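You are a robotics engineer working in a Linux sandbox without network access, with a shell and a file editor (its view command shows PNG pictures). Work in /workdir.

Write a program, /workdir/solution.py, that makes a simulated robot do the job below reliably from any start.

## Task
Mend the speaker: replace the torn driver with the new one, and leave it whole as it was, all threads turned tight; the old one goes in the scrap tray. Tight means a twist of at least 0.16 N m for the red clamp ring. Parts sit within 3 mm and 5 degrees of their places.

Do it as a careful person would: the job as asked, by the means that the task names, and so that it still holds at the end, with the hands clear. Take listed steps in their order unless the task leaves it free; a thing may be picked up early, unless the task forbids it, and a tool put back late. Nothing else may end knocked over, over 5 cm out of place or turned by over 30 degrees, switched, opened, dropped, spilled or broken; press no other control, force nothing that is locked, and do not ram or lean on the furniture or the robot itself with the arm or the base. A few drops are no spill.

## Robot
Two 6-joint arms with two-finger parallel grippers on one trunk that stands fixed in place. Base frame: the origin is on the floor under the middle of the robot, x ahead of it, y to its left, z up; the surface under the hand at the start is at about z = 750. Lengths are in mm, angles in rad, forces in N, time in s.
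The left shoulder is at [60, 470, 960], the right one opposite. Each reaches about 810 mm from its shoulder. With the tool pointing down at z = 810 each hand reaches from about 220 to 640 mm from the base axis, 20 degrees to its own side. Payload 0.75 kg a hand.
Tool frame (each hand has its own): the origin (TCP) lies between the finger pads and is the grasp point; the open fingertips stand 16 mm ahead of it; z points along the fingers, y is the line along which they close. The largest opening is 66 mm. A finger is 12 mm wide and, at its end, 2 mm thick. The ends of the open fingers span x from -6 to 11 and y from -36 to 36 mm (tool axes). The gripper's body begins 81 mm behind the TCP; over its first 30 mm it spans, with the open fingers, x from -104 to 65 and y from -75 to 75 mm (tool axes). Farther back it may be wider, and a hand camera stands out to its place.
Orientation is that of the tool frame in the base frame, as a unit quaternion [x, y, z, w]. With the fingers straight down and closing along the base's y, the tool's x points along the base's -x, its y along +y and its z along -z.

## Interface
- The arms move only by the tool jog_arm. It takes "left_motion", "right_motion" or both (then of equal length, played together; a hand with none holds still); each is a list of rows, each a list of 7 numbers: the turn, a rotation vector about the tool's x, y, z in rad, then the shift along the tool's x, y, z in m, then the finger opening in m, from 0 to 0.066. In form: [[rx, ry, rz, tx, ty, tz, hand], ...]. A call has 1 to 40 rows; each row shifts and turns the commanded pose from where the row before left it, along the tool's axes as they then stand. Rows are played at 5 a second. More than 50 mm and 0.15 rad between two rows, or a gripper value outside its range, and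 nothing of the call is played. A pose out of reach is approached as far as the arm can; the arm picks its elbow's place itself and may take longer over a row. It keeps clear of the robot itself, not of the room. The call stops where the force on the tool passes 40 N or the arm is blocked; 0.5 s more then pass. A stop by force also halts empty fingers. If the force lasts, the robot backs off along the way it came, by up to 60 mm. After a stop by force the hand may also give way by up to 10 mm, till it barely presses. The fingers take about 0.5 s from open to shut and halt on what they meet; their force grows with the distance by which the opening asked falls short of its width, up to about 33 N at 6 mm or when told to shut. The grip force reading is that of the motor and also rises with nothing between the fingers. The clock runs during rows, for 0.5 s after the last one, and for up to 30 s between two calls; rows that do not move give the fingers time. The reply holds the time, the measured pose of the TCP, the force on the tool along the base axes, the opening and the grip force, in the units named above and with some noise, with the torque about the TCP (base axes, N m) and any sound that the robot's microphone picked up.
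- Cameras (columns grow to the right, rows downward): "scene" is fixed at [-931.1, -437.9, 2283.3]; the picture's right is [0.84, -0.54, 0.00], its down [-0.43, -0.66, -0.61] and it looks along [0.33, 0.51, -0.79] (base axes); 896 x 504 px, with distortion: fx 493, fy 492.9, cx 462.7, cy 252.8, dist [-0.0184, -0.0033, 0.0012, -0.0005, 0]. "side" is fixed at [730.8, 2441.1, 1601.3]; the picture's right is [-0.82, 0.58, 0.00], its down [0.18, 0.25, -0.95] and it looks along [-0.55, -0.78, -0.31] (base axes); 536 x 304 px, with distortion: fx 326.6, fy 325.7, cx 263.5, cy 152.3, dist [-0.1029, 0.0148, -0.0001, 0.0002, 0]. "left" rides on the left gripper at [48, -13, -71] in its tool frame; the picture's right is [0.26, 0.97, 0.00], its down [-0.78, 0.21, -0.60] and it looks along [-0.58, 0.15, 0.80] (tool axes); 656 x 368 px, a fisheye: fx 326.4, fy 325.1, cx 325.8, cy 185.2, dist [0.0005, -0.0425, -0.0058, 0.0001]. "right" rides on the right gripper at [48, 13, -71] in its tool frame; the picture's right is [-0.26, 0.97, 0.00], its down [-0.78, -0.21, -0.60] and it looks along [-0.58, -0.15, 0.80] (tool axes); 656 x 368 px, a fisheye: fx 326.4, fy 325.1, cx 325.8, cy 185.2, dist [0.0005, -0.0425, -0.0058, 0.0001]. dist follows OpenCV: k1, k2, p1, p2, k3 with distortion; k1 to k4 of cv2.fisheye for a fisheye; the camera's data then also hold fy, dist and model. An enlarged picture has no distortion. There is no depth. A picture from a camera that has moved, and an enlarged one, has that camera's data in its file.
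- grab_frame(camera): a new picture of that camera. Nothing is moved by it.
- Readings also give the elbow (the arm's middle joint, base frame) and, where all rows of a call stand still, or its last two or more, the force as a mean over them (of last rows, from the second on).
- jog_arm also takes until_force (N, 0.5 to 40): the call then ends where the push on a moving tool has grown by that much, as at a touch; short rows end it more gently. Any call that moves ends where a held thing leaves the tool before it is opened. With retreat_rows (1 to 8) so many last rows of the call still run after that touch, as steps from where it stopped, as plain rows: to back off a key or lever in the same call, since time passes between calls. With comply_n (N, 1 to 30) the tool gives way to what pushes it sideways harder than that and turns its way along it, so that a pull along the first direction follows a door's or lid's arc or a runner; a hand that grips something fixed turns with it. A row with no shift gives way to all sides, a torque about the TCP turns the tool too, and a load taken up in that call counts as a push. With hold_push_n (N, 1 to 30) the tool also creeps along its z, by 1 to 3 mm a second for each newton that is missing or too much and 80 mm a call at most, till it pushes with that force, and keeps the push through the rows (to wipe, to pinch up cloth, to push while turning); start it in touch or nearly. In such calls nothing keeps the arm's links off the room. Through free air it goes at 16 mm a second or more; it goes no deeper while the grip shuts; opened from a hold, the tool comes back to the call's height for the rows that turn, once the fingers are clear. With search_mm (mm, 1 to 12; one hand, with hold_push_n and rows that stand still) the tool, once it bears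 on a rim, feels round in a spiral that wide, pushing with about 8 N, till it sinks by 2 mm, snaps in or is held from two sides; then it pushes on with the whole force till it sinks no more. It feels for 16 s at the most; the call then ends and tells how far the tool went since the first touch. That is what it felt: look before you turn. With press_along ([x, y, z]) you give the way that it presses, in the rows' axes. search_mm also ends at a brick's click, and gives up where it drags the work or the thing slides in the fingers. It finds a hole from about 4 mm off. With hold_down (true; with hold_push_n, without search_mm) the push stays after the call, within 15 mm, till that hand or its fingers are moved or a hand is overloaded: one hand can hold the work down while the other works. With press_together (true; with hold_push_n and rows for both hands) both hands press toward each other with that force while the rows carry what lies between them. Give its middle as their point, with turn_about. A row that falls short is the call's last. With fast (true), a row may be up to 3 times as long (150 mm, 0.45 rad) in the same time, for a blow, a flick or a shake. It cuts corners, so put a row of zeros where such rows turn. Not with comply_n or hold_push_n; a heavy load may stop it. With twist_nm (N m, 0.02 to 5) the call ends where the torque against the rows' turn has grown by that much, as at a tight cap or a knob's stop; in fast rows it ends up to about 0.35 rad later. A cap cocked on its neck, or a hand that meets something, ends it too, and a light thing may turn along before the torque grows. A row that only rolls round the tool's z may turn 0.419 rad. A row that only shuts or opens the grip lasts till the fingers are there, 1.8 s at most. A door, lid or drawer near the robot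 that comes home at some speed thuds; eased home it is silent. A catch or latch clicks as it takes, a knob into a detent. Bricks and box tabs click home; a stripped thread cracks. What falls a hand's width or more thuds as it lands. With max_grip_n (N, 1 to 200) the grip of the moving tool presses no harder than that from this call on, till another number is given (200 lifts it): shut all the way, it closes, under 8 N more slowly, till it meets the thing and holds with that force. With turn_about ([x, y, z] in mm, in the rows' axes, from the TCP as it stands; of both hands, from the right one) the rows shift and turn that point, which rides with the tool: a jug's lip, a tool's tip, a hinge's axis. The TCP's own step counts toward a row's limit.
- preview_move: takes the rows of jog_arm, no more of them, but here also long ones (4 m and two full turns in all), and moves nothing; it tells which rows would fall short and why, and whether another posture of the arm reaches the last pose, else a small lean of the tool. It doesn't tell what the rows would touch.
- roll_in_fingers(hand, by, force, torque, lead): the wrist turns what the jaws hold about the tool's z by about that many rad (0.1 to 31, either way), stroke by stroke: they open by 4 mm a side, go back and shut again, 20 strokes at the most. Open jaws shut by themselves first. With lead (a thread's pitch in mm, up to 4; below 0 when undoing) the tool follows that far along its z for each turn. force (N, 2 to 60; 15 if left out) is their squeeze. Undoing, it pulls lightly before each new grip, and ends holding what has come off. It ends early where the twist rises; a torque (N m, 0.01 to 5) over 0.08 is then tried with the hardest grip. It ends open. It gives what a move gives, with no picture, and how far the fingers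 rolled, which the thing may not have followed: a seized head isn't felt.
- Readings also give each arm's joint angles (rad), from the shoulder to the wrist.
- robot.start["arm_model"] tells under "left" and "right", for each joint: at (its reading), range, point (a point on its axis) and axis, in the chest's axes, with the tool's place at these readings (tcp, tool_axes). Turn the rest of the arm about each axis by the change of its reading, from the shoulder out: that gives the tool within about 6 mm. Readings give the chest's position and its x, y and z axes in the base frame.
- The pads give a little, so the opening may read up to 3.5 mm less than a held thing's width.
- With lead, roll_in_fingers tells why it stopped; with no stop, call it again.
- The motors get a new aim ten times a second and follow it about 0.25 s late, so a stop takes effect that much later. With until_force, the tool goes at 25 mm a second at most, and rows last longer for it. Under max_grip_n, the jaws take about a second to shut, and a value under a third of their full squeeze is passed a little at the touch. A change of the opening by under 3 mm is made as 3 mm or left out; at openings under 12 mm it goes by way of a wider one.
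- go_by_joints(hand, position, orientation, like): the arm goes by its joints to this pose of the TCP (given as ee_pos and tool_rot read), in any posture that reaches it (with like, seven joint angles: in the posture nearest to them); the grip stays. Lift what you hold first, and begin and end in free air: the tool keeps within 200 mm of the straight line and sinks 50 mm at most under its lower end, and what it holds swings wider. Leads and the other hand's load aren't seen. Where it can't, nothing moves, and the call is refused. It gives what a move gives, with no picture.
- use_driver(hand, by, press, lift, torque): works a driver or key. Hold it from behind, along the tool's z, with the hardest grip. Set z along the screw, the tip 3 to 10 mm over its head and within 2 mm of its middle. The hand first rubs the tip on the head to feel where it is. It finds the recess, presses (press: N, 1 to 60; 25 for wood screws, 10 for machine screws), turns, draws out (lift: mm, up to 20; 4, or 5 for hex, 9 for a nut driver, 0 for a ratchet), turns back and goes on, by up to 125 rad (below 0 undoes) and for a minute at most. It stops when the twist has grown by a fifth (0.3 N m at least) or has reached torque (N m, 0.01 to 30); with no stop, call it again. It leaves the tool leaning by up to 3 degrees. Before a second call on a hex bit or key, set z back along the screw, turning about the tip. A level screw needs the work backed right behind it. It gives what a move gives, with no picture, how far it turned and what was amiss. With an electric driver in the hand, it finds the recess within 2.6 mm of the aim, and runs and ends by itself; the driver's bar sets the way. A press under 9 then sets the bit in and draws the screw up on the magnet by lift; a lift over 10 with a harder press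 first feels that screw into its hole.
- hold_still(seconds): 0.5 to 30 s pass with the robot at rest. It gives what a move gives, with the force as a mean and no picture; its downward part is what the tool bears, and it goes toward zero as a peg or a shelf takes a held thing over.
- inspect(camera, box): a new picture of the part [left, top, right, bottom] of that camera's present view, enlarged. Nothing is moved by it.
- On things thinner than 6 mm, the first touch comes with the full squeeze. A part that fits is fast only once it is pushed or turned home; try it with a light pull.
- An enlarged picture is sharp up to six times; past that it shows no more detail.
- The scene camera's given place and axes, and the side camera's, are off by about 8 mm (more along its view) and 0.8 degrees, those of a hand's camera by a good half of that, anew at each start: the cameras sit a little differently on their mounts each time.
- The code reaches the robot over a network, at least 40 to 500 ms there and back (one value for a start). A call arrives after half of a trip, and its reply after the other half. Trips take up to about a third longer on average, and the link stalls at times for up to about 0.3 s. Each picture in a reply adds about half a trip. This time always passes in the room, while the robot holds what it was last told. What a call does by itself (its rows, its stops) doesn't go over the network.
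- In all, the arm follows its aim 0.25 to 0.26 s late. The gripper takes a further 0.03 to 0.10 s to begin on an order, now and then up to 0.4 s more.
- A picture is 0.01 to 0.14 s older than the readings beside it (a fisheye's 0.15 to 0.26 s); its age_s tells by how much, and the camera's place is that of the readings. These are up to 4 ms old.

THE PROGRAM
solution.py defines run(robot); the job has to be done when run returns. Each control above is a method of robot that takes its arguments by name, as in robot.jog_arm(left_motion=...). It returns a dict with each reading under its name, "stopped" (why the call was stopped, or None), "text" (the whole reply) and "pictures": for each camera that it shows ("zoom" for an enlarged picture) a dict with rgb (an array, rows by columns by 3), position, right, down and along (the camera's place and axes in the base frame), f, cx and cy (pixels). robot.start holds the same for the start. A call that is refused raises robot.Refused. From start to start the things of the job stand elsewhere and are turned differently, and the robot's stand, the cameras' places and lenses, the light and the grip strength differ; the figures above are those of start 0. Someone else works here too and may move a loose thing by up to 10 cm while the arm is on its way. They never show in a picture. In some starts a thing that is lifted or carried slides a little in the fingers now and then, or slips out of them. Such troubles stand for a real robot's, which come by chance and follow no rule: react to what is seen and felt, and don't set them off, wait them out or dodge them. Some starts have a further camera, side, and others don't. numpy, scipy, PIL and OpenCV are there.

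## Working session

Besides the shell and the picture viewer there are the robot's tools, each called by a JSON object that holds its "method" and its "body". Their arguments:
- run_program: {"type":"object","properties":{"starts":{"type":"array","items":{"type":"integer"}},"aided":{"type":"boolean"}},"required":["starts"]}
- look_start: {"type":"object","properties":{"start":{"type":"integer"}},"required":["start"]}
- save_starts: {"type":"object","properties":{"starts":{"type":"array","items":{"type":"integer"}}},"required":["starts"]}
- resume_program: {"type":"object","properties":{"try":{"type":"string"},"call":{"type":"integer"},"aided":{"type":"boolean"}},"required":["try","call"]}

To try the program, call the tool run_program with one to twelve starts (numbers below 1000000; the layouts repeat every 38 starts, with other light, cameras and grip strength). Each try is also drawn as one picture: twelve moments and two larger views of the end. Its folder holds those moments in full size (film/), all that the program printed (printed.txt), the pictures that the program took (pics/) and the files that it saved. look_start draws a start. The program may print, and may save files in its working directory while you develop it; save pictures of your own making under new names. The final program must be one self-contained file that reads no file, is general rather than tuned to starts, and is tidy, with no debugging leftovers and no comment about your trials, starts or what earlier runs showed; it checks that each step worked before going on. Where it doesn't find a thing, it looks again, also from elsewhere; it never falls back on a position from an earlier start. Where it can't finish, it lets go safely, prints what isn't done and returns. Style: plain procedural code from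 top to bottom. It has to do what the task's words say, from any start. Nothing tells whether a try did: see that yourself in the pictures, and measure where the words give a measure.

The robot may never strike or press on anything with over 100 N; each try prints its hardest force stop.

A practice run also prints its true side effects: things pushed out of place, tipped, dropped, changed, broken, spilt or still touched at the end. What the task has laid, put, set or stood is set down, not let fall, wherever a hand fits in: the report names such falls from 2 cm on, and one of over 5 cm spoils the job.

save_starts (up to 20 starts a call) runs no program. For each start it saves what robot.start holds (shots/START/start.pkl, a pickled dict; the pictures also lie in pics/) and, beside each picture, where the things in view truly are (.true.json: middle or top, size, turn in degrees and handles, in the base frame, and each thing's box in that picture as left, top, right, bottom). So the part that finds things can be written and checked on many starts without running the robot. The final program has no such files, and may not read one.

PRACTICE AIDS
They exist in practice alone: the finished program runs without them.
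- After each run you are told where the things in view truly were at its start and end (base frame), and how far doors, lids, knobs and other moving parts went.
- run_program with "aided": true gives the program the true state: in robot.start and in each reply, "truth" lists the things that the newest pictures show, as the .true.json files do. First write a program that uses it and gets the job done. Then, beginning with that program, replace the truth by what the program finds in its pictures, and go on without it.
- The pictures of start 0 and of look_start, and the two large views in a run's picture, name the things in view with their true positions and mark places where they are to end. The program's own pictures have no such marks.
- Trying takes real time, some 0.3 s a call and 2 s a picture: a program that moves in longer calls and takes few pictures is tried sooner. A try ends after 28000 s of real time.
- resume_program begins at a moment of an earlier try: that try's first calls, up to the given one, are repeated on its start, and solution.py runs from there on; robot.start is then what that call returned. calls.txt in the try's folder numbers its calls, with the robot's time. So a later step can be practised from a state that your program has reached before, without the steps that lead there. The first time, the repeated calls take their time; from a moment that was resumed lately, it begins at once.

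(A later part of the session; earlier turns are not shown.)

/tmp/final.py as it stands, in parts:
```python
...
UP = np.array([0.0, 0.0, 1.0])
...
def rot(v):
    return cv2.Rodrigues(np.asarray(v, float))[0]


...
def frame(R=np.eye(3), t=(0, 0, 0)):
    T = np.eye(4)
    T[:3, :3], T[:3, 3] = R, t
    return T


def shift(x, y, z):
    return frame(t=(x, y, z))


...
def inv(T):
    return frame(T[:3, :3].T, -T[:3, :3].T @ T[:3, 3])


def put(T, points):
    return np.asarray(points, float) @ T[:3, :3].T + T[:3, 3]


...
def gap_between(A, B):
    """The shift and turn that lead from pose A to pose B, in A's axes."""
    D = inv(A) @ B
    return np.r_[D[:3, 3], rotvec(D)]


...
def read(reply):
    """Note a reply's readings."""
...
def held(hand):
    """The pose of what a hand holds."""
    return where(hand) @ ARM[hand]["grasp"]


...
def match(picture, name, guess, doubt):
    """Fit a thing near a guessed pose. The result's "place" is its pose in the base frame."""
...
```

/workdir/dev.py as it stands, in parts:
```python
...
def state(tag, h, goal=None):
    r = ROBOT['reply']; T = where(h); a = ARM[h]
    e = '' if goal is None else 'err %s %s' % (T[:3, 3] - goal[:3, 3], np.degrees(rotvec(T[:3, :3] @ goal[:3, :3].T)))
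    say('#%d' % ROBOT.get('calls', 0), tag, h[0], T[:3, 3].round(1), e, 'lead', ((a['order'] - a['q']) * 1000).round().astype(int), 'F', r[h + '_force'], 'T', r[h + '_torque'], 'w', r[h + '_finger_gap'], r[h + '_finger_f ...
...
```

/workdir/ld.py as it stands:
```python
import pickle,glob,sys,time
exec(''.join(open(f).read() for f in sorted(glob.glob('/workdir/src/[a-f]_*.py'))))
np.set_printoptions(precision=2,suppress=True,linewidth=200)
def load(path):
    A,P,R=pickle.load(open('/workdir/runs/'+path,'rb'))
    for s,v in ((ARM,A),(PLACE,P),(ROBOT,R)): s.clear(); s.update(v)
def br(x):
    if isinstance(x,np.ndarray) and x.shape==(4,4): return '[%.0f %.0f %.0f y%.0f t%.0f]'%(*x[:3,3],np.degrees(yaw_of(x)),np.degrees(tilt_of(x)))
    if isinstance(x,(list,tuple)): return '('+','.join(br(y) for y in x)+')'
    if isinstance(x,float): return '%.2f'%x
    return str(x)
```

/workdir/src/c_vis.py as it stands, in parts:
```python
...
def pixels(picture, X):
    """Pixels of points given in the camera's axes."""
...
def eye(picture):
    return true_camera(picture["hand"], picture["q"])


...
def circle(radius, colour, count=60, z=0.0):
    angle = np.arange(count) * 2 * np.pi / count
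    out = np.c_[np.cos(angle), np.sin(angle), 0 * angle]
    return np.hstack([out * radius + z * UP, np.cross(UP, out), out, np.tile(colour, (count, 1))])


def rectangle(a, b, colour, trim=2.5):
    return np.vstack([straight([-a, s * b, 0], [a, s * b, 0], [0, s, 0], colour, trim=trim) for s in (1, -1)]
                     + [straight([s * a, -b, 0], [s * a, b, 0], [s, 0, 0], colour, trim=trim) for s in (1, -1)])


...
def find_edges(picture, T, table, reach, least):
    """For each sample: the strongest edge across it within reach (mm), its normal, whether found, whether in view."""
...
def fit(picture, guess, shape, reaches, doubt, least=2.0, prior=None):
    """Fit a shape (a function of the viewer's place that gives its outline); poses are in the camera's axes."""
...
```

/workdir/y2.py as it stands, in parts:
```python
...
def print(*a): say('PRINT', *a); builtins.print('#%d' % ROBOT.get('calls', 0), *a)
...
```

View /tmp/m.png

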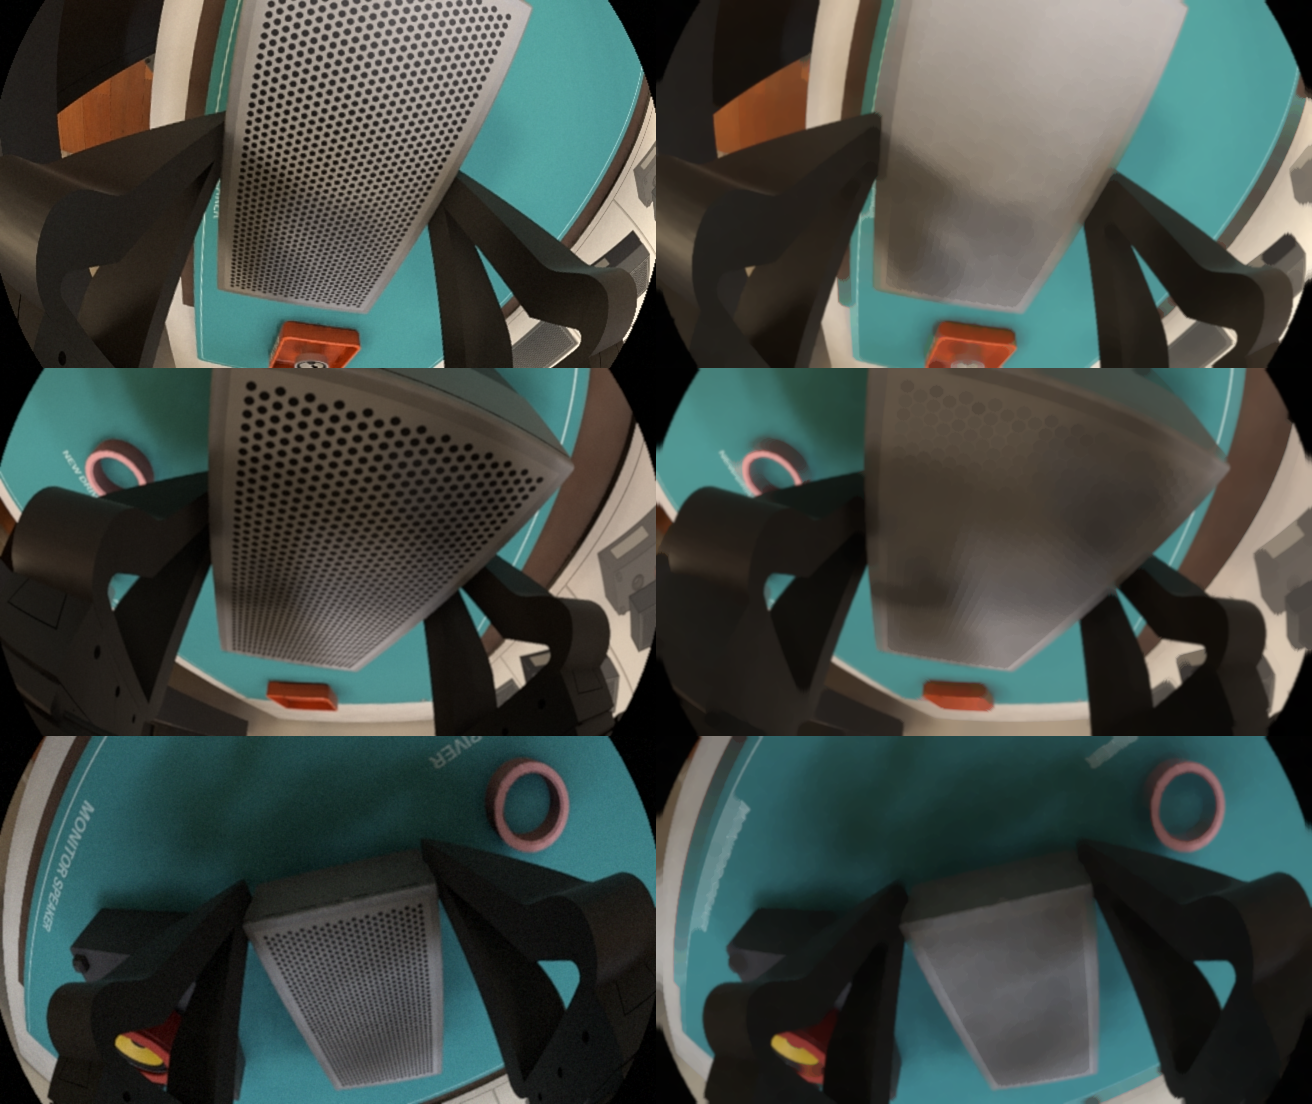

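```bash
cd /workdir && cat > heldtest.py <<'EOF'
exec(open('/workdir/ld.py').read())
S=[o for o in pickle.load(open('tmp/held.pkl','rb')) if not(o['run']=='039_start50' and 62<o['p']['call']<160)]
def closed(p,size):
    return dict(p,soft=cv2.morphologyEx(p['soft'],cv2.MORPH_CLOSE,cv2.getStructuringElement(cv2.MORPH_ELLIPSE,(size,size))))
rows=[]
last=None
for o in S:
    if o['run']!=last: load(o['run']+'/state.pkl'); last=o['run']
    p=o['p']; p['soft']=cv2.GaussianBlur(p['rgb'].astype(np.float32),(0,0),0.8)
    cam=eye(p); T=o['T']
    h=abs((inv(T)@cam)[2,3]); size=int(2.6*p['f']/h)|1
    res=[]
    for q in (p,closed(p,size)):
        r=match(q,o['name'],T,[6,6,6,0.02,0.02,0.02]); res.append(r)
    d=gap_between(res[0]['place'],res[1]['place'])
    ok=[]
    for q in (p,closed(p,size)):
        n=0;bad=0
        for dx,dz in ((5,0),(-5,0),(0,5),(0,-5),(-9,0),(9,0)):
            r=match(q,o['name'],res[1]['place']@shift(dx,0,dz),[6,6,6,0.02,0.02,0.02])
            e=np.linalg.norm(gap_between(r['place'],res[1]['place'])[:3]); n+=e<1.2; bad=max(bad,r['match'] if e>2 else 0)
        ok+=[n,bad]
    rows.append((res[0]['match'],res[1]['match'],res[1]['shown'],*d[:3],*ok,size))
    if res[1]['match']<0.75 or np.linalg.norm(d[:3])>1.5: print(o['run'],p['call'],o['name'],o['tilt'],np.array(rows[-1]))
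R=np.array(rows); print(len(R)); print('mean',R.mean(0)); print('p10',np.percentile(R,10,axis=0)); print('p90',np.percentile(R,90,axis=0)); print('max',R.max(0))
EOF
time python heldtest.py
```

```text
039_start39 52 speaker 2 [ 0.81  0.71  0.59 -0.22  0.19 -0.26  3.    0.82  5.    0.   15.  ]
039_start40 54 speaker 0 [ 0.84  0.43  0.76  0.99  0.04 -0.83  0.    0.89  0.    0.55 25.  ]
039_start40 57 speaker 1 [ 0.63  0.23  0.66 -1.87  0.33 -0.62  0.    0.49  1.    0.29 25.  ]
039_start40 364 grille 0 [ 0.73  1.    0.64 -0.46  6.03  0.02  5.    0.66  6.    0.   11.  ]
039_start40 367 grille 0 [ 0.68  0.6   0.63 -1.    0.3  -0.59  2.    0.63  4.    0.   11.  ]
039_start40 390 speaker 0 [ 0.52  0.18  0.74 -1.35  2.17  1.3   0.    0.49  0.    0.35 27.  ]
039_start40 393 speaker 3 [ 0.47  0.12  0.76 -1.41  1.47  3.12  1.    0.43  0.    0.2  27.  ]
039_start41 52 speaker 0 [ 0.52  0.14  0.57 -3.74  2.69  0.54  0.    0.58  0.    0.21 33.  ]
039_start41 55 speaker 1 [ 0.5   0.36  0.55 -1.64  0.88  0.72  1.    0.73  1.    0.4  31.  ]
039_start41 401 grille 0 [ 0.68  0.97  0.86  6.06  0.09  0.05  4.    0.68  6.    0.   11.  ]
039_start41 404 grille 4 [ 0.61  0.48  0.88 -0.46  5.72 -1.97  2.    0.71  4.    0.56 11.  ]
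039_start41 426 speaker 0 [ 0.76  0.38  0.62 -0.04  0.38 -0.24  4.    0.58  1.    0.38 31.  ]
039_start41 429 speaker 1 [ 0.51  0.14  0.54 -1.17  3.4  -0.47  0.    0.52  0.    0.2  31.  ]
039_start42 52 speaker 1 [ 0.87  0.65  0.52  7.64  2.29  4.73  0.    0.87  6.    0.   17.  ]
039_start42 488 grille 1 [ 0.84  0.64  0.79  1.12  0.35  0.5   0.    0.63  2.    0.69 25.  ]
039_start42 513 grille 1 [ 0.74  0.7   0.64 -0.27 -0.07  0.12  6.    0.    6.    0.   11.  ]
039_start42 541 speaker 0 [ 0.72  0.47  0.68 -0.01 -0.01 -0.09  1.    0.57  0.    0.47 25.  ]
039_start42 544 speaker 1 [ 0.63  0.56  0.69  0.02 -0.01 -0.04  1.    0.67  3.    0.51 25.  ]
039_start43 48 speaker 0 [ 0.79  0.66  0.57  0.43 -0.05  0.08  5.    0.85  6.    0.   15.  ]
039_start43 51 speaker 1 [ 0.88  0.75  0.57  0.   -0.03 -0.02  5.    0.89  6.    0.   15.  ]
039_start43 452 grille 1 [ 0.8   0.68  0.61 -0.11  0.02 -0.06  6.    0.    6.    0.   11.  ]
039_start43 477 speaker 0 [ 0.77  0.65  0.58 -0.52  0.03 -0.1   3.    0.71  4.    0.62 15.  ]
039_start43 480 speaker 1 [ 0.73  0.6   0.58  0.18 -0.09  0.03  4.    0.66  5.    0.   15.  ]
039_start44 49 speaker 0 [ 0.69  0.59  0.57 -0.47 -0.09 -0.11  3.    0.79  5.    0.   19.  ]
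039_start44 52 speaker 1 [ 0.86  0.74  0.58 -0.86 -0.15 -0.19  4.    0.82  6.    0.   19.  ]
039_start44 417 grille 0 [ 0.62  0.64  0.81 -2.48  0.71  1.83  0.    0.72  3.    0.49 23.  ]
039_start44 420 grille 1 [ 0.86  0.55  0.8  -0.52  0.11  0.08  2.    0.85  3.    0.48 25.  ]
039_start44 446 grille 1 [ 0.76  0.6   0.61  0.15  0.02 -0.    5.    0.89  5.    0.62 13.  ]
039_start44 470 speaker 0 [ 0.79  0.74  0.53 -0.23 -0.09 -0.07  4.    0.78  6.    0.   19.  ]
039_start45 423 speaker 1 [ 0.57  0.53  0.57 -0.25 -6.41 -0.35  3.    0.68  4.    0.34 15.  ]
039_start46 49 speaker 0 [ 0.67  0.75  0.59  5.93  0.33  0.9   4.    0.77  6.    0.   17.  ]
039_start46 52 speaker 1 [ 0.83  0.65  0.59  1.04 -0.09  0.13  4.    0.67  6.    0.   17.  ]
039_start46 369 speaker 0 [ 0.75  0.6   0.59 -0.69  0.24  0.28  3.    0.78  5.    0.63 17.  ]
039_start46 372 speaker 1 [ 0.85  0.72  0.59  7.81  1.34  4.64  0.    0.83  0.    0.75 17.  ]
039_start48 52 speaker 1 [ 0.74  0.68  0.58 -0.53  0.07 -0.17  0.    0.72  3.    0.65 15.  ]
039_start48 403 speaker 0 [ 0.78  0.68  0.58  0.13 -0.01  0.03  5.    0.58  6.    0.   15.  ]
039_start49 51 speaker 1 [ 0.77  0.58  0.57 -0.05  0.71  0.47  4.    0.5   6.    0.   17.  ]
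039_start49 358 grille 0 [ 0.78  0.72  0.61  0.28  0.03 -0.06  6.    0.    6.    0.   11.  ]
039_start49 381 speaker 0 [ 0.78  0.63  0.57 -2.38 -0.46  0.1   0.    0.7   4.    0.   17.  ]
039_start49 384 speaker 2 [ 0.74  0.38  0.61 -6.19 -4.98  6.13  0.    0.59  0.    0.52 17.  ]
039_start50 52 speaker 0 [  0.67   0.46   0.57   3.13  -0.5   -0.08   0.     0.75   0.     0.47 137.  ]
039_start50 55 speaker 0 [  0.71   0.     0.     1.97  -0.61  -1.68   0.     0.73   0.     0.11 121.  ]
039_start50 58 speaker 4 [  0.29   0.     0.    -3.84  -2.25  -1.24   0.     0.4    0.     0.   129.  ]
039_start50 61 speaker 4 [ 0.29  0.    0.   -3.84 -2.52 -1.7   0.    0.34  0.    0.   97.  ]
039_start50 160 speaker 2 [  0.76   0.     0.   -10.56  -2.95  -1.51   0.     0.79   0.     0.   135.  ]
039_start50 163 speaker 1 [  0.77   0.     0.     1.15  -1.5   -1.49   0.     0.76   0.     0.   145.  ]
039_start50 166 speaker 2 [  0.62   0.     0.   -11.43  -0.    -1.77   0.     0.72   0.     0.22 193.  ]
039_start50 169 speaker 1 [  0.66   0.     0.     0.1   -0.49  -1.45   0.     0.68   0.     0.   285.  ]
046_start101 47 speaker 0 [ 0.7   0.49  0.72  2.05 -0.13 -0.    0.    0.75  1.    0.56 57.  ]
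046_start101 50 speaker 1 [ 0.39  0.57  0.69  2.72 -0.9  -0.03  0.    0.7   1.    0.62 51.  ]
046_start101 409 speaker 0 [ 0.6   0.7   0.68  6.58 -1.21 -0.99  0.    0.67  3.    0.69 55.  ]
046_start101 412 speaker 1 [ 0.77  0.52  0.74 -1.47 -0.52 -0.17  1.    0.82  1.    0.59 53.  ]
046_start102 53 speaker 0 [ 0.45  0.64  0.55 -1.51  5.19  1.97  1.    0.72  4.    0.   17.  ]
046_start102 56 speaker 2 [ 0.65  0.71  0.56 -0.74  4.66  1.63  5.    0.    3.    0.71 17.  ]
046_start102 367 grille 0 [ 0.7   0.93  0.61  1.23  6.57 -1.04  6.    0.    6.    0.   11.  ]
046_start102 370 grille 0 [ 0.65  0.63  0.61  1.11  6.46 -1.08  5.    0.35  5.    0.   11.  ]
046_start102 393 speaker 0 [ 0.57  0.56  0.58  1.73  6.25 -0.35  2.    0.    4.    0.   17.  ]
046_start102 396 speaker 2 [ 0.71  0.65  0.56 -1.39  7.06  0.99  3.    0.77  6.    0.   17.  ]
046_start103 54 speaker 0 [ 0.56  0.3   0.69  0.05  0.27  0.24  0.    0.61  1.    0.31 23.  ]
046_start103 57 speaker 1 [ 0.49  0.29  0.69  1.39  4.51 -4.3   0.    0.63  0.    0.27 23.  ]
046_start103 368 grille 0 [ 0.63  0.62  0.62 -4.45  0.53 -0.71  2.    0.63  3.    0.53 11.  ]
046_start103 390 speaker 0 [ 0.58  0.28  0.66  0.44 -0.07 -1.99  0.    0.58  0.    0.3  23.  ]
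046_start103 393 speaker 0 [ 0.52  0.24  0.67 -2.49 -1.31  2.09  0.    0.62  1.    0.28 23.  ]
046_start104 52 speaker 0 [ 0.4   0.32  0.75  2.27 -0.72 -1.19  1.    0.56  1.    0.3  23.  ]
046_start104 55 speaker 1 [ 0.69  0.47  0.74  3.59 -2.17  1.41  4.    0.45  0.    0.4  21.  ]
046_start104 382 grille 0 [ 0.81  0.91  0.64 10.31 -5.39  8.27  5.    0.65  6.    0.   11.  ]
046_start104 385 grille 1 [ 0.43  0.56  0.66  1.97 -1.6   1.77  4.    0.54  6.    0.   11.  ]
046_start104 447 speaker 0 [ 0.68  0.38  0.74 -0.63 -0.87  0.7   3.    0.64  0.    0.31 21.  ]
046_start104 450 speaker 1 [ 0.59  0.33  0.76 -0.    0.65 -1.1   0.    0.51  0.    0.35 21.  ]
046_start105 60 speaker 0 [ 0.75  0.28  0.69  2.09 -0.02 -0.09  0.    0.76  0.    0.36 29.  ]
046_start105 63 speaker 1 [ 0.5   0.37  0.64 -0.45  0.47  0.86  0.    0.74  1.    0.66 29.  ]
046_start105 368 grille 0 [ 0.58  0.51  0.62  0.62  0.25 -0.33  4.    0.6   5.    0.   13.  ]
046_start105 394 speaker 0 [ 0.67  0.41  0.67  0.02  0.69 -0.19  3.    0.57  2.    0.32 27.  ]
046_start105 397 speaker 0 [ 0.7   0.31  0.66 -1.15 -0.18 -0.05  1.    0.66  1.    0.35 27.  ]
046_start106 61 speaker 2 [ 0.79  0.66  0.58  0.24 -0.11 -0.07  5.    0.    5.    0.   17.  ]
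046_start107 48 speaker 0 [ 0.    0.59  0.64  1.74 -4.61 -2.22  0.    0.86  1.    0.75 17.  ]
046_start107 51 speaker 2 [ 0.    0.5   0.64  1.96 -4.59 -1.26  0.    0.79  1.    0.64 17.  ]
046_start107 366 grille 0 [  0.86   0.95   0.63 -11.77  -5.43   7.77   5.     0.67   6.     0.    13.  ]
046_start107 369 grille 0 [ 0.    0.64  0.71  5.37 -4.19 -3.64  1.    0.77  5.    0.65 13.  ]
046_start107 390 speaker 0 [ 0.    0.62  0.61 -0.11 -6.35  0.    2.    0.75  3.    0.   17.  ]
046_start107 393 speaker 1 [ 0.68  0.65  0.6  -5.68 -5.78  4.49  4.    0.72  4.    0.   17.  ]
046_start108 54 speaker 0 [ 0.58  0.65  0.67  0.26 -1.03  0.68  2.    0.63  5.    0.34 25.  ]
046_start108 57 speaker 0 [ 0.51  0.34  0.64 -0.45 -3.77  3.07  0.    0.65  1.    0.44 25.  ]
046_start108 370 grille 1 [ 0.62  0.63  0.63  0.13  0.02 -0.05  6.    0.    6.    0.   11.  ]
046_start108 398 speaker 0 [ 0.75  0.46  0.68  0.41  0.1  -0.09  5.    0.5   2.    0.34 23.  ]
046_start108 401 speaker 1 [ 0.68  0.66  0.68  0.36 -0.85  0.67  3.    0.71  3.    0.38 23.  ]
046_start109 49 speaker 0 [ 0.    0.84  0.59  0.22 -6.39 -0.3   5.    0.67  6.    0.   15.  ]
046_start109 365 speaker 1 [ 0.    0.82  0.59 -1.98 -6.38 -0.66  5.    0.79  6.    0.   15.  ]
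046_start110 51 speaker 0 [ 0.76  0.72  0.72  0.67  0.05 -0.05  2.    0.62  3.    0.5  23.  ]
046_start110 54 speaker 0 [ 0.65  0.43  0.72  0.08  0.98 -0.95  0.    0.6   1.    0.4  23.  ]
046_start110 442 speaker 0 [ 0.78  0.57  0.71  0.15  0.77 -0.35  4.    0.45  3.    0.35 21.  ]
046_start110 445 speaker 1 [ 0.77  0.71  0.7   0.52 -0.11 -0.09  3.    0.56  3.    0.51 21.  ]
046_start111 69 speaker 0 [ 0.59  0.26  0.76 -0.41  1.46  0.8   0.    0.67  0.    0.53 29.  ]
046_start111 72 speaker 0 [ 0.6   0.14  0.77  1.56 -0.52 -0.19  0.    0.59  0.    0.33 29.  ]
046_start111 470 speaker 0 [ 0.6   0.53  0.67 -3.7  -4.17  3.21  0.    0.66  3.    0.28 27.  ]
046_start111 473 speaker 1 [ 0.82  0.67  0.67 -1.02 -0.6  -0.77  3.    0.55  3.    0.66 27.  ]
046_start112 53 speaker 0 [ 0.75  0.41  0.63 -2.26  0.15 -0.08  1.    0.82  1.    0.48 25.  ]
046_start112 62 grille 17 [ 0.14  0.13  0.58  0.03 -0.39 -0.99  0.    0.14  1.    0.07 21.  ]
046_start112 65 grille 18 [ 0.25  0.24  0.61 -0.44  3.01  0.18  0.    0.31  1.    0.24 23.  ]
046_start112 67 grille 4 [ 0.41  0.24  0.57  0.6  -0.87 -0.75  0.    0.43  0.    0.31 21.  ]
049_start106 51 speaker 2 [ 0.81  0.58  0.58  0.48 -0.1  -0.06  5.    0.    6.    0.   17.  ]
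049_start106 450 speaker 0 [ 0.84  0.59  0.58 -0.73  0.27  0.19  5.    0.    6.    0.   17.  ]
049_start111 50 speaker 0 [ 0.52  0.41  0.71 -3.28  3.97  0.28  0.    0.54  0.    0.5  27.  ]
049_start111 53 speaker 0 [ 0.47  0.17  0.73 -1.4  -0.18  0.97  0.    0.43  0.    0.25 27.  ]
049_start111 394 grille 0 [ 0.69  0.65  0.61 -0.25 -0.02 -0.4   6.    0.    3.    0.73 11.  ]
049_start111 425 speaker 0 [ 0.7   0.68  0.63  0.86  0.08 -0.21  3.    0.    6.    0.   11.  ]
049_start111 456 grille 0 [ 0.73  0.61  0.63  1.65  0.18 -0.49  0.    0.78  4.    0.72 11.  ]
049_start111 480 speaker 0 [ 0.56  0.36  0.64 -3.2  -4.19  4.07  0.    0.75  0.    0.59 25.  ]
049_start111 483 speaker 0 [ 0.74  0.68  0.72 -6.   -1.02 -1.35  0.    0.77  2.    0.71 25.  ]
049_start112 52 speaker 0 [ 0.73  0.42  0.63 -1.67 -0.19  0.08  1.    0.74  1.    0.39 27.  ]
049_start112 55 speaker 1 [ 0.66  0.53  0.63  6.94  0.04  0.1   1.    0.65  1.    0.51 25.  ]
049_start112 364 grille 0 [ 0.67  0.9   0.61  2.83  7.03 -2.08  5.    0.73  6.    0.   13.  ]
049_start112 367 grille 0 [ 0.73  0.55  0.59  0.09  5.89 -0.12  0.    0.64  0.    0.68 13.  ]
049_start112 405 speaker 0 [ 0.72  0.62  0.58 -8.75  2.68  6.26  4.    0.    2.    0.76 11.  ]
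049_start112 408 grille 1 [ 0.58  0.61  0.61  3.7   4.19  3.6   2.    0.73  4.    0.66 11.  ]
049_start112 432 grille 0 [ 0.77  0.64  0.61  3.71  7.43 -2.97  6.    0.    5.    0.   11.  ]
049_start112 457 speaker 0 [ 0.56  0.44  0.62  0.11  1.8   2.34  2.    0.57  0.    0.51 27.  ]
049_start112 460 speaker 0 [ 0.47  0.21  0.62 -0.55  6.21 -0.57  0.    0.69  0.    0.3  27.  ]
051_start114 379 grille 0 [  0.81   0.81   0.62 -12.09   1.55   7.86   4.     0.83   6.     0.    11.  ]
051_start119 48 speaker 0 [ 0.74  0.64  0.59 -0.09  0.03 -0.03  4.    0.7   6.    0.   15.  ]
051_start119 51 speaker 1 [ 0.8   0.67  0.59 -0.17  0.16  0.17  4.    0.52  6.    0.   15.  ]
051_start119 364 grille 0 [ 0.91  0.78  0.84 -1.89  2.23 -2.04  0.    0.98  2.    0.78 21.  ]
051_start119 385 grille 0 [ 0.91  0.89  0.62  1.52 -0.   -0.02  1.    0.    1.    0.   11.  ]
051_start119 388 grille 0 [ 0.63  0.62  0.63 -0.18  0.04 -0.05  5.    0.44  6.    0.   11.  ]
051_start119 409 speaker 0 [ 0.76  0.58  0.58 -0.56  0.25  0.26  4.    0.62  6.    0.   15.  ]
051_start119 412 speaker 2 [ 0.76  0.59  0.58  0.23  0.03  0.13  4.    0.69  5.    0.46 15.  ]
051_start120 47 speaker 0 [ 0.72  0.52  0.59  1.39 -0.02  0.25  0.    0.57  2.    0.52 15.  ]
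051_start120 50 speaker 1 [ 0.8   0.64  0.59 -0.61 -0.13 -0.16  5.    0.58  5.    0.5  15.  ]
051_start120 367 grille 0 [ 0.6   0.57  0.79 -1.82  0.94  1.36  0.    0.76  1.    0.53 29.  ]
051_start120 370 grille 0 [ 0.64  0.55  0.79 -2.01  0.96  1.38  0.    0.75  2.    0.46 29.  ]
051_start120 402 grille 1 [ 0.71  0.67  0.64  0.8   0.06 -0.28  2.    0.84  6.    0.   11.  ]
051_start120 422 speaker 0 [ 0.79  0.66  0.6  -0.6   0.02 -0.13  5.    0.54  5.    0.44 15.  ]
051_start120 425 speaker 1 [ 0.72  0.68  0.58 -0.14 -0.02 -0.03  5.    0.53  6.    0.   15.  ]
051_start123 66 speaker 3 [ 0.38  0.35  0.69 -0.29  0.41  1.73  0.    0.56  1.    0.45 17.  ]
051_start123 69 speaker 0 [ 0.56  0.4   0.7  -0.1  -0.02 -0.06  1.    0.6   0.    0.39 17.  ]
051_start123 72 speaker 1 [ 0.63  0.46  0.72  2.58 -0.23 -9.32  0.    0.68  2.    0.56 17.  ]
051_start123 75 speaker 0 [ 0.74  0.61  0.7  -0.02 -0.05 -0.02  5.    0.47  4.    0.58 17.  ]
051_start123 78 speaker 1 [ 0.7   0.54  0.69  1.01 -0.44 -1.32  0.    0.74  2.    0.5  17.  ]
051_start123 95 speaker 0 [ 0.64  0.62  0.62 -0.51  1.05  0.53  2.    0.57  3.    0.   13.  ]
051_start123 98 speaker 1 [ 0.71  0.64  0.6  -0.45  0.02  0.05  3.    0.39  3.    0.59 13.  ]
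051_start124 65 speaker 2 [ 0.76  0.61  0.59  2.17  0.02  0.32  2.    0.68  4.    0.   15.  ]
051_start124 383 grille 0 [ 0.7   0.7   0.64  1.4  -0.08 -0.08  5.    0.5   6.    0.   11.  ]
051_start124 406 speaker 2 [ 0.8   0.74  0.58 -0.15 -0.03 -0.12  4.    0.72  6.    0.   15.  ]
204
mean [ 0.72  0.63  0.62 -0.13  0.13  0.15  3.05  0.54  3.81  0.23 23.3 ]
p10 [ 0.5   0.28  0.57 -1.96 -1.28 -1.09  0.    0.    0.    0.   11.  ]
p90 [ 0.93  0.93  0.74  1.97  2.22  1.4   6.    0.83  6.    0.63 29.  ]
max [  1.     1.     0.88  10.31   7.43   8.27   6.     0.99   6.     0.8  285.  ]
real	3m55.354s
user	3m54.322s
sys	0m0.594s
```

```bash
cd /workdir && cat > heldview.py <<'EOF'
exec(open('/workdir/ld.py').read())
S=pickle.load(open('tmp/held.pkl','rb'))
def closed(p,size):
    return dict(p,soft=cv2.morphologyEx(p['soft'],cv2.MORPH_CLOSE,cv2.getStructuringElement(cv2.MORPH_ELLIPSE,(size,size))))
ims=[]
for run,call in (('039_start40',57),('051_start123',66),('051_start119',388),('046_start111',72)):
    o=[o for o in S if o['run']==run and o['p']['call']==call][0]; load(run+'/state.pkl')
    p=o['p']; p['soft']=cv2.GaussianBlur(p['rgb'].astype(np.float32),(0,0),0.8); T=o['T']
    q=closed(p,15); r=match(q,o['name'],T,[6,6,6,0.02,0.02,0.02])
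    im=np.uint8(np.clip(p['rgb']*1.4,0,255))[:,:,::-1].copy()
    e,n,f,iv=find_edges(q,r['pose'],r['outline'],0.7,2.5)
    uv=pixels(q,put(r['pose'],r['outline'][:,:3]))
    for u,a,b in zip(uv,f,iv):
        if b: cv2.circle(im,tuple(np.round(u).astype(int).tolist()),1,(0,255,0) if a else (0,0,255),-1)
    ims.append(im); print(r['match'],(inv(T)@eye(p))[:3,3])
cv2.imwrite('/tmp/m.png',np.vstack([np.hstack(ims[:2]),np.hstack(ims[2:])]))
EOF
python heldview.py
```

```text
0.29850746268656714 [-74.64  -6.7   34.9 ]
0.33064516129032256 [-72.96 -16.59  52.46]
0.5663716814159292 [ 42.5  -18.2   80.19]
0.2773722627737226 [-75.32 -12.05  29.36]
```

View /tmp/m.png

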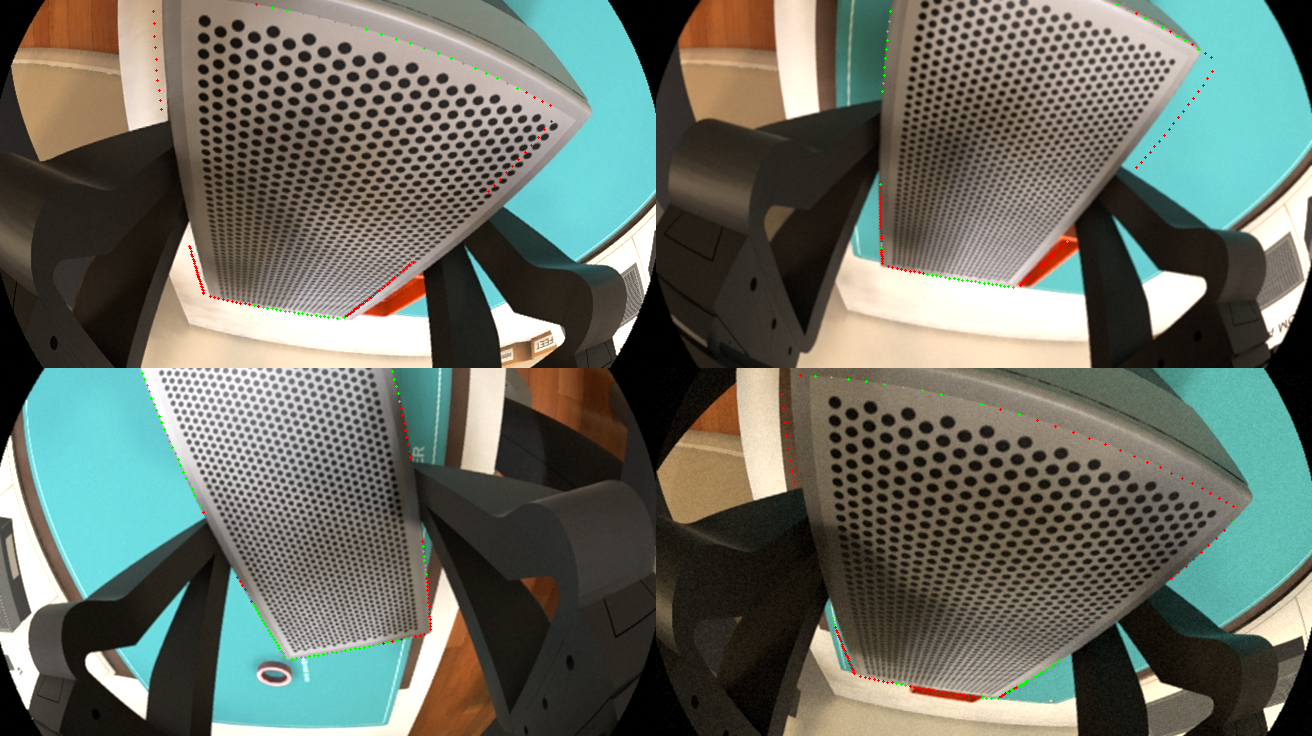

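```bash
cd /workdir && cat > heldview.py <<'EOF'
exec(open('/workdir/ld.py').read())
S=pickle.load(open('tmp/held.pkl','rb'))
def perforation(p,size):
    disc=cv2.getStructuringElement(cv2.MORPH_ELLIPSE,(size,size))
    g=p['soft'][...,1]
    holes=np.uint8(g<0.8*cv2.morphologyEx(g,cv2.MORPH_CLOSE,disc)-3)
    f=cv2.morphologyEx(cv2.morphologyEx(holes,cv2.MORPH_CLOSE,disc),cv2.MORPH_OPEN,disc)
    return holes,f
ims=[]
for run,call in (('039_start40',57),('051_start123',66),('051_start119',388),('046_start111',72),('046_start107',369),('046_start101',50)):
    o=[o for o in S if o['run']==run and o['p']['call']==call][0]; load(run+'/state.pkl')
    p=o['p']; p['soft']=cv2.GaussianBlur(p['rgb'].astype(np.float32),(0,0),0.8); T=o['T']
    h,f=perforation(p,17)
    im=np.uint8(np.clip(p['rgb']*1.2,0,255))[:,:,::-1].copy()
    im[h>0]=(255,0,0); cv2.drawContours(im,cv2.findContours(f,cv2.RETR_LIST,cv2.CHAIN_APPROX_NONE)[0],-1,(0,255,255),1)
    ims.append(im)
cv2.imwrite('/tmp/m.png',np.vstack([np.hstack(ims[i:i+2]) for i in (0,2,4)]))
EOF
python heldview.py
```

```text
(no output)
```

View /tmp/m.png

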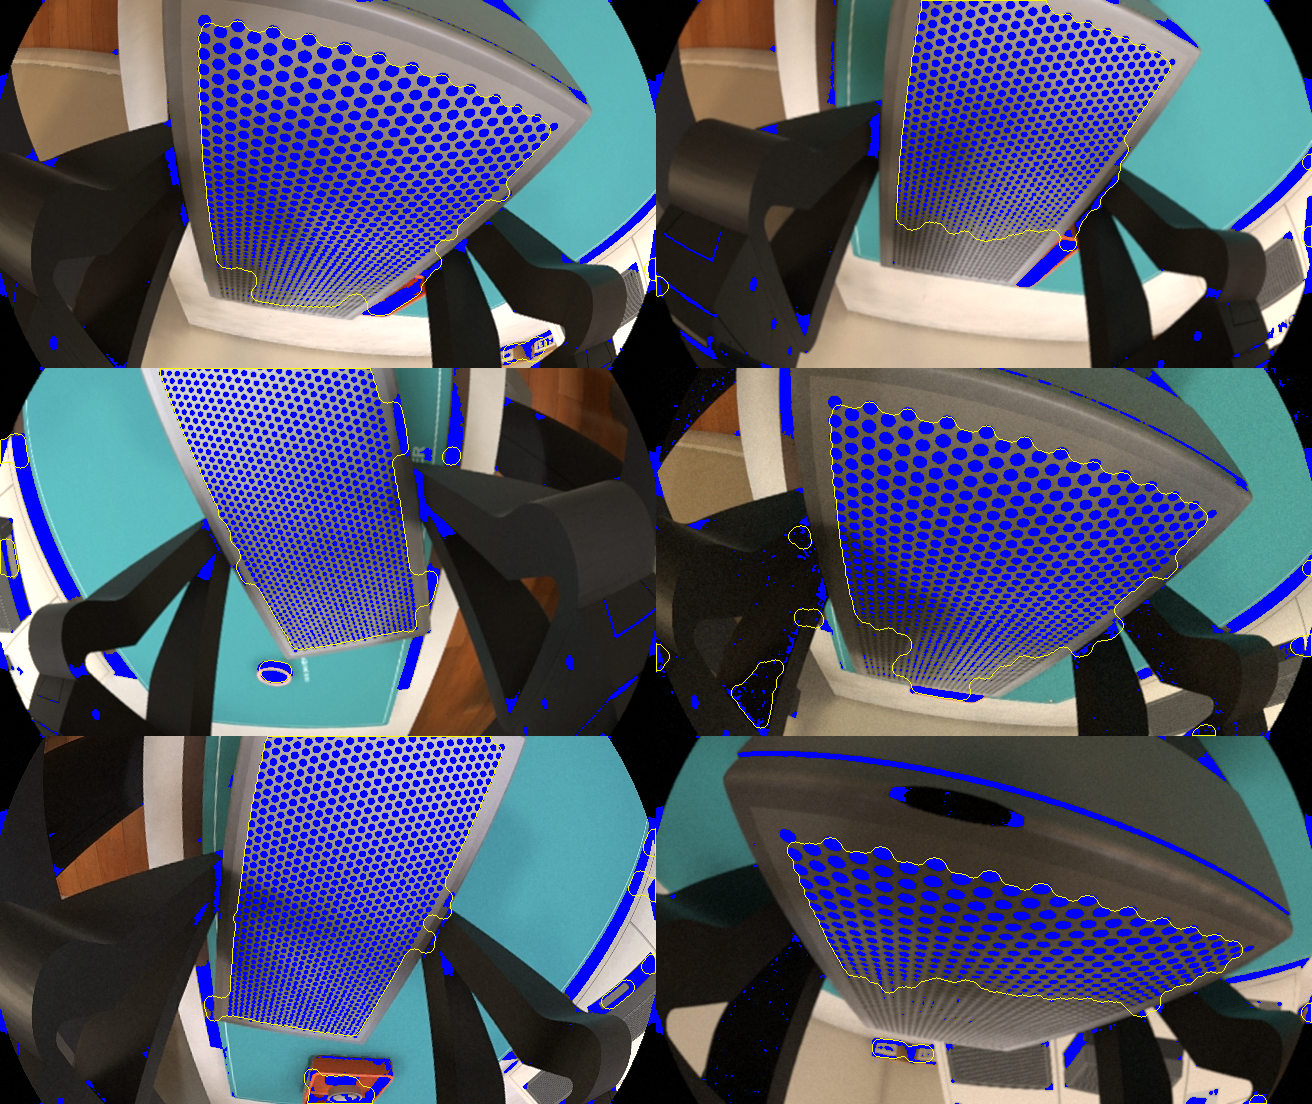

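```bash
cd /workdir && cat > heldview.py <<'EOF'
exec(open('/workdir/ld.py').read())
S=[o for o in pickle.load(open('tmp/held.pkl','rb')) if not(o['run']=='039_start50' and 62<o['p']['call']<170)]
def filled(image,size):
    return cv2.morphologyEx(image,cv2.MORPH_CLOSE,cv2.getStructuringElement(cv2.MORPH_ELLIPSE,(size,size)))
def perforation(p):
    g=p['soft'][...,1]+5
    f=filled(np.clip(1-g/filled(g,17),0.05,0.2),7)
    return dict(p,soft=cv2.GaussianBlur(np.dstack([f*1000]*3),(0,0),1.2),mat=1e3)
A,B=54.6,24.9
def field(viewer):
    e=rectangle(A,B,(-1,0,0))
    d=np.linalg.norm(viewer-e[:,:3],axis=1)
    return e[(viewer[2]/d**2>0.0036)|(np.abs(e[:,7])>0.5)&(d<125)]
def fitf(q,start,doubt=[6,6,6,0.05,0.05,0.02]):
    cam=eye(q); r=fit(q,inv(cam)@start,field,(5,3,2,1.2),doubt,8); r['place']=cam@r['pose']; return r
if __name__=='__main__':
  ims=[]
  for run,call in (('039_start40',57),('051_start123',66),('051_start119',388),('046_start111',72),('046_start107',369),('046_start101',50)):
    o=[o for o in S if o['run']==run and o['p']['call']==call][0]; load(run+'/state.pkl')
    p=o['p']; p['soft']=cv2.GaussianBlur(p['rgb'].astype(np.float32),(0,0),0.8); T=o['T']
    q=perforation(p); r=fitf(q,T); r=fitf(q,r['place'])
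    im=np.uint8(np.clip(q['soft']*0.5+p['rgb']*0.6,0,255))[:,:,::-1].copy()
    e,n,f,iv=find_edges(q,r['pose'],r['outline'],1.2,8)
    uv=pixels(q,put(r['pose'],r['outline'][:,:3]))
    for u,a,b in zip(uv,f,iv):
        if b: cv2.circle(im,tuple(np.round(u).astype(int).tolist()),1,(0,255,0) if a else (0,0,255),-1)
    for u in pixels(q,put(r['pose'],rectangle(60,30,UP)[:,:3])): cv2.circle(im,tuple(np.round(u).astype(int).tolist()),1,(255,255,0),-1)
    ims.append(im); print(r['match'],r['shown'],gap_between(T,r['place']))
  cv2.imwrite('/tmp/m.png',np.vstack([np.hstack(ims[i:i+2]) for i in (0,2,4)]))
EOF
python heldview.py
```

```text
0.8854166666666666 0.7741935483870968 [-2.94  4.12  1.03 -0.    0.03 -0.02]
0.9325842696629213 0.7672413793103449 [-0.04 -0.42 -0.1  -0.01 -0.03 -0.  ]
0.9913793103448276 0.7435897435897436 [-1.77 -2.02  1.38  0.   -0.   -0.01]
0.7717391304347826 0.7479674796747967 [-0.9  -0.51  0.92  0.    0.01  0.  ]
0.9327731092436975 0.7628205128205128 [-0.78 -6.56  1.46 -0.   -0.    0.01]
0.5866666666666667 0.6302521008403361 [ 3.02 -2.26 -4.3   0.01  0.03  0.01]
```

View /tmp/m.png

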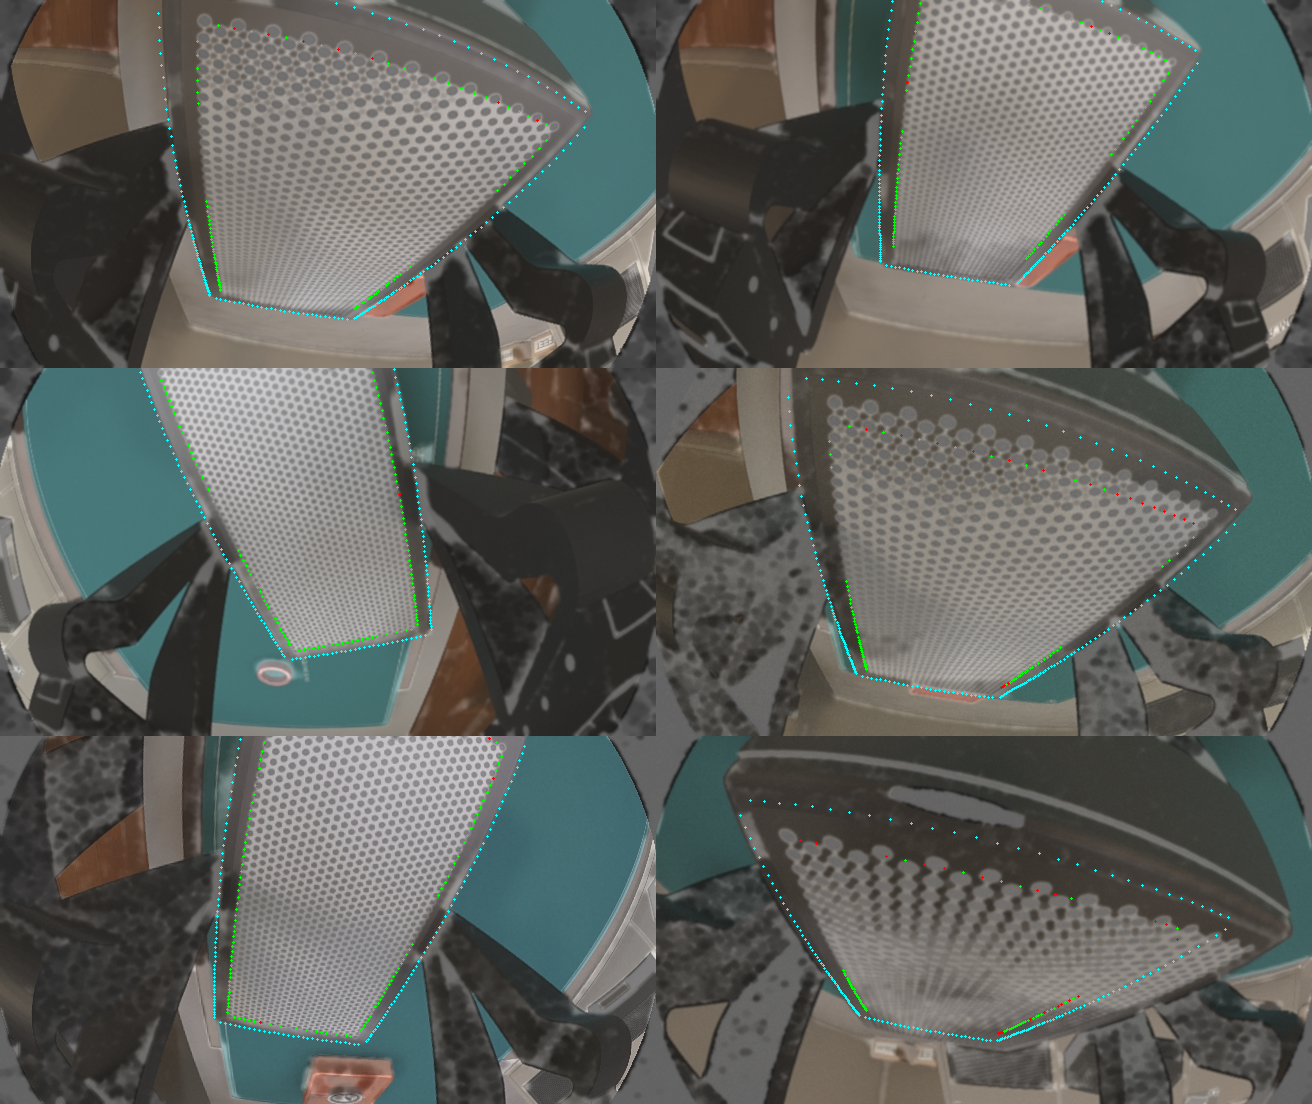

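```bash
cd /workdir && cat > heldtest.py <<'EOF'
__name__='x'
exec(open('/workdir/heldview.py').read())
def perforation(p,h):
    g=p['soft'][...,1]+5; size=int(np.clip(600/h,5,15))|1
    f=filled(np.clip(1-g/filled(g,2*size+1),0.05,0.2),size)
    return dict(p,soft=cv2.GaussianBlur(np.dstack([f*1000]*3),(0,0),1.2),mat=1e3)
last=None; rows=[]; cal=[]
for o in S[int(sys.argv[1])::2]:
    if o['run']!=last: load(o['run']+'/state.pkl'); last=o['run']
    p=o['p']; p['soft']=cv2.GaussianBlur(p['rgb'].astype(np.float32),(0,0),0.8); T=o['T']
    V=(inv(T)@eye(p))[:3,3]; h=abs(V[2]); q=perforation(p,h)
    r=max([fitf(q,T@shift(0,y,0)) for y in (0,-4,4)],key=lambda r:r['match']); r=fitf(q,r['place'])
    if h>70:
        c=match(dict(p,soft=filled(p['soft'],11)),'grille',r['place'],[6,6,6,0.02,0.02,0.02])
        if c['match']>0.88: cal.append(gap_between(c['place'],r['place'])*[-np.sign(V[0]),1,1,1,-np.sign(V[0]),1])
    conv=[];bad=0
    for dx,dz,t in ((5,0,0),(-5,0,0),(0,4,0),(0,8,0),(0,12,0),(0,0,0.12),(0,0,-0.12)):
        s=fitf(q,r['place']@shift(dx,0,dz)@frame(rot([0,t,0]))); e=np.linalg.norm(gap_between(s['place'],r['place'])[:3]); conv.append(e<2.5); bad=max(bad,s['match'] if e>4 else 0)
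    rows.append((h,r['match'],r['shown'],bad,*conv))
R=np.array(rows)
for lo,hi in ((0,30),(30,50),(50,70),(70,200)):
    M=R[(R[:,0]>=lo)&(R[:,0]<hi)]; print(lo,len(M),'match p10/50',np.percentile(M[:,1],[10,50]),'bad p50/90/max',np.percentile(M[:,3],[50,90,100]),'conv',M[:,4:].mean(0))
cal=np.array(cal); print(len(cal),cal.mean(0)*[1,1,1,57,57,57],cal.std(0)*[1,1,1,57,57,57])
EOF
python heldtest.py 0 > /tmp/o0 & python heldtest.py 1 > /tmp/o1; wait; cat /tmp/o0 /tmp/o1
```

```text
0 9 match p10/50 [0.47 0.58] bad p50/90/max [0.57 0.6  0.61] conv [0.   0.   0.44 0.   0.   0.78 0.67]
30 33 match p10/50 [0.57 0.79] bad p50/90/max [0.73 0.87 0.97] conv [0.3  0.3  0.76 0.09 0.   0.7  0.58]
50 30 match p10/50 [0.82 0.92] bad p50/90/max [0.62 0.83 0.84] conv [0.9  0.83 0.77 0.3  0.   0.57 0.5 ]
70 28 match p10/50 [0.92 0.98] bad p50/90/max [0.53 0.89 0.94] conv [0.96 0.82 0.93 0.89 0.   0.89 1.  ]
22 [ 0.28 -0.01  0.57  0.03  0.24 -0.01] [1.28 0.04 0.23 0.24 0.23 0.05]
0 9 match p10/50 [0.47 0.59] bad p50/90/max [0.57 0.75 0.78] conv [0.11 0.11 0.44 0.   0.   0.67 0.56]
30 30 match p10/50 [0.54 0.7 ] bad p50/90/max [0.7  0.89 0.95] conv [0.17 0.23 0.6  0.07 0.   0.67 0.63]
50 34 match p10/50 [0.81 0.9 ] bad p50/90/max [0.6  0.81 0.87] conv [0.85 0.85 0.74 0.21 0.   0.65 0.59]
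70 27 match p10/50 [0.88 0.96] bad p50/90/max [0.75 0.87 0.92] conv [0.93 0.78 0.96 0.63 0.04 0.89 0.96]
2 [-0.01  0.24  0.25  0.05  0.    0.19] [0.11 0.19 0.19 0.04 0.51 0.2 ]
```

```bash
cd /workdir && cat > heldtest2.py <<'EOF'
__name__='x'
exec(open('/workdir/heldview.py').read())
B=25.06
def perforation(p,h):
    g=p['soft'][...,1]+5; size=int(np.clip(600/h,5,15))|1
    f=filled(np.clip(1-g/filled(g,2*size+1),0.05,0.2),size)
    return dict(p,soft=cv2.GaussianBlur(np.dstack([f*1000]*3),(0,0),1.2),mat=1e3)
last=None; rows=[]
for o in S:
    p=o['p']; T=o['T']
    V=(inv(T)@p['eye'])[:3,3]; h=abs(V[2])
    if h<72: continue
    if o['run']!=last: load(o['run']+'/state.pkl'); last=o['run']
    p['soft']=cv2.GaussianBlur(p['rgb'].astype(np.float32),(0,0),0.8); q=perforation(p,h)
    r=max([fitf(q,T@shift(x,y,0)) for y in (0,-4,4) for x in (0,-5,5)],key=lambda r:r['match']); r=fitf(q,r['place'])
    cam=eye(p); c=fit(dict(p,soft=filled(p['soft'],9)),inv(cam)@r['place'],lambda v:rectangle(60,30,(-1,0,0)),(3,2,1,0.7),[6,6,6,0.02,0.02,0.02],2.5)
    d=gap_between(cam@c['pose'],r['place'])*[-np.sign(V[0]),1,1,1,-np.sign(V[0]),1]
    rows.append((np.sign(V[0]),r['match'],c['match'],d[0],d[2],d[4]*57))
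R=np.array(rows); print(np.sort(R[:,1])[:8])
for s in (1,-1):
    M=R[(R[:,0]==s)&(R[:,2]>0.8)]; print(s,len(M),'x',np.sort(M[:,3]),'z',np.median(M[:,4]),np.median(M[:,5]))
EOF
python heldtest2.py
```

```text
[0.85 0.88 0.88 0.91 0.91 0.92 0.93 0.94]
1 14 x [-0.15  0.01  0.04  0.26  0.26  0.29  0.31  0.48  0.68  0.75  0.79  0.81  1.95  2.1 ] z 0.08712408220907264 0.21503992191067084
-1 7 x [0.29 0.46 0.68 0.74 0.89 1.36 1.4 ] z 0.05976805216289449 0.2710581312945597
```

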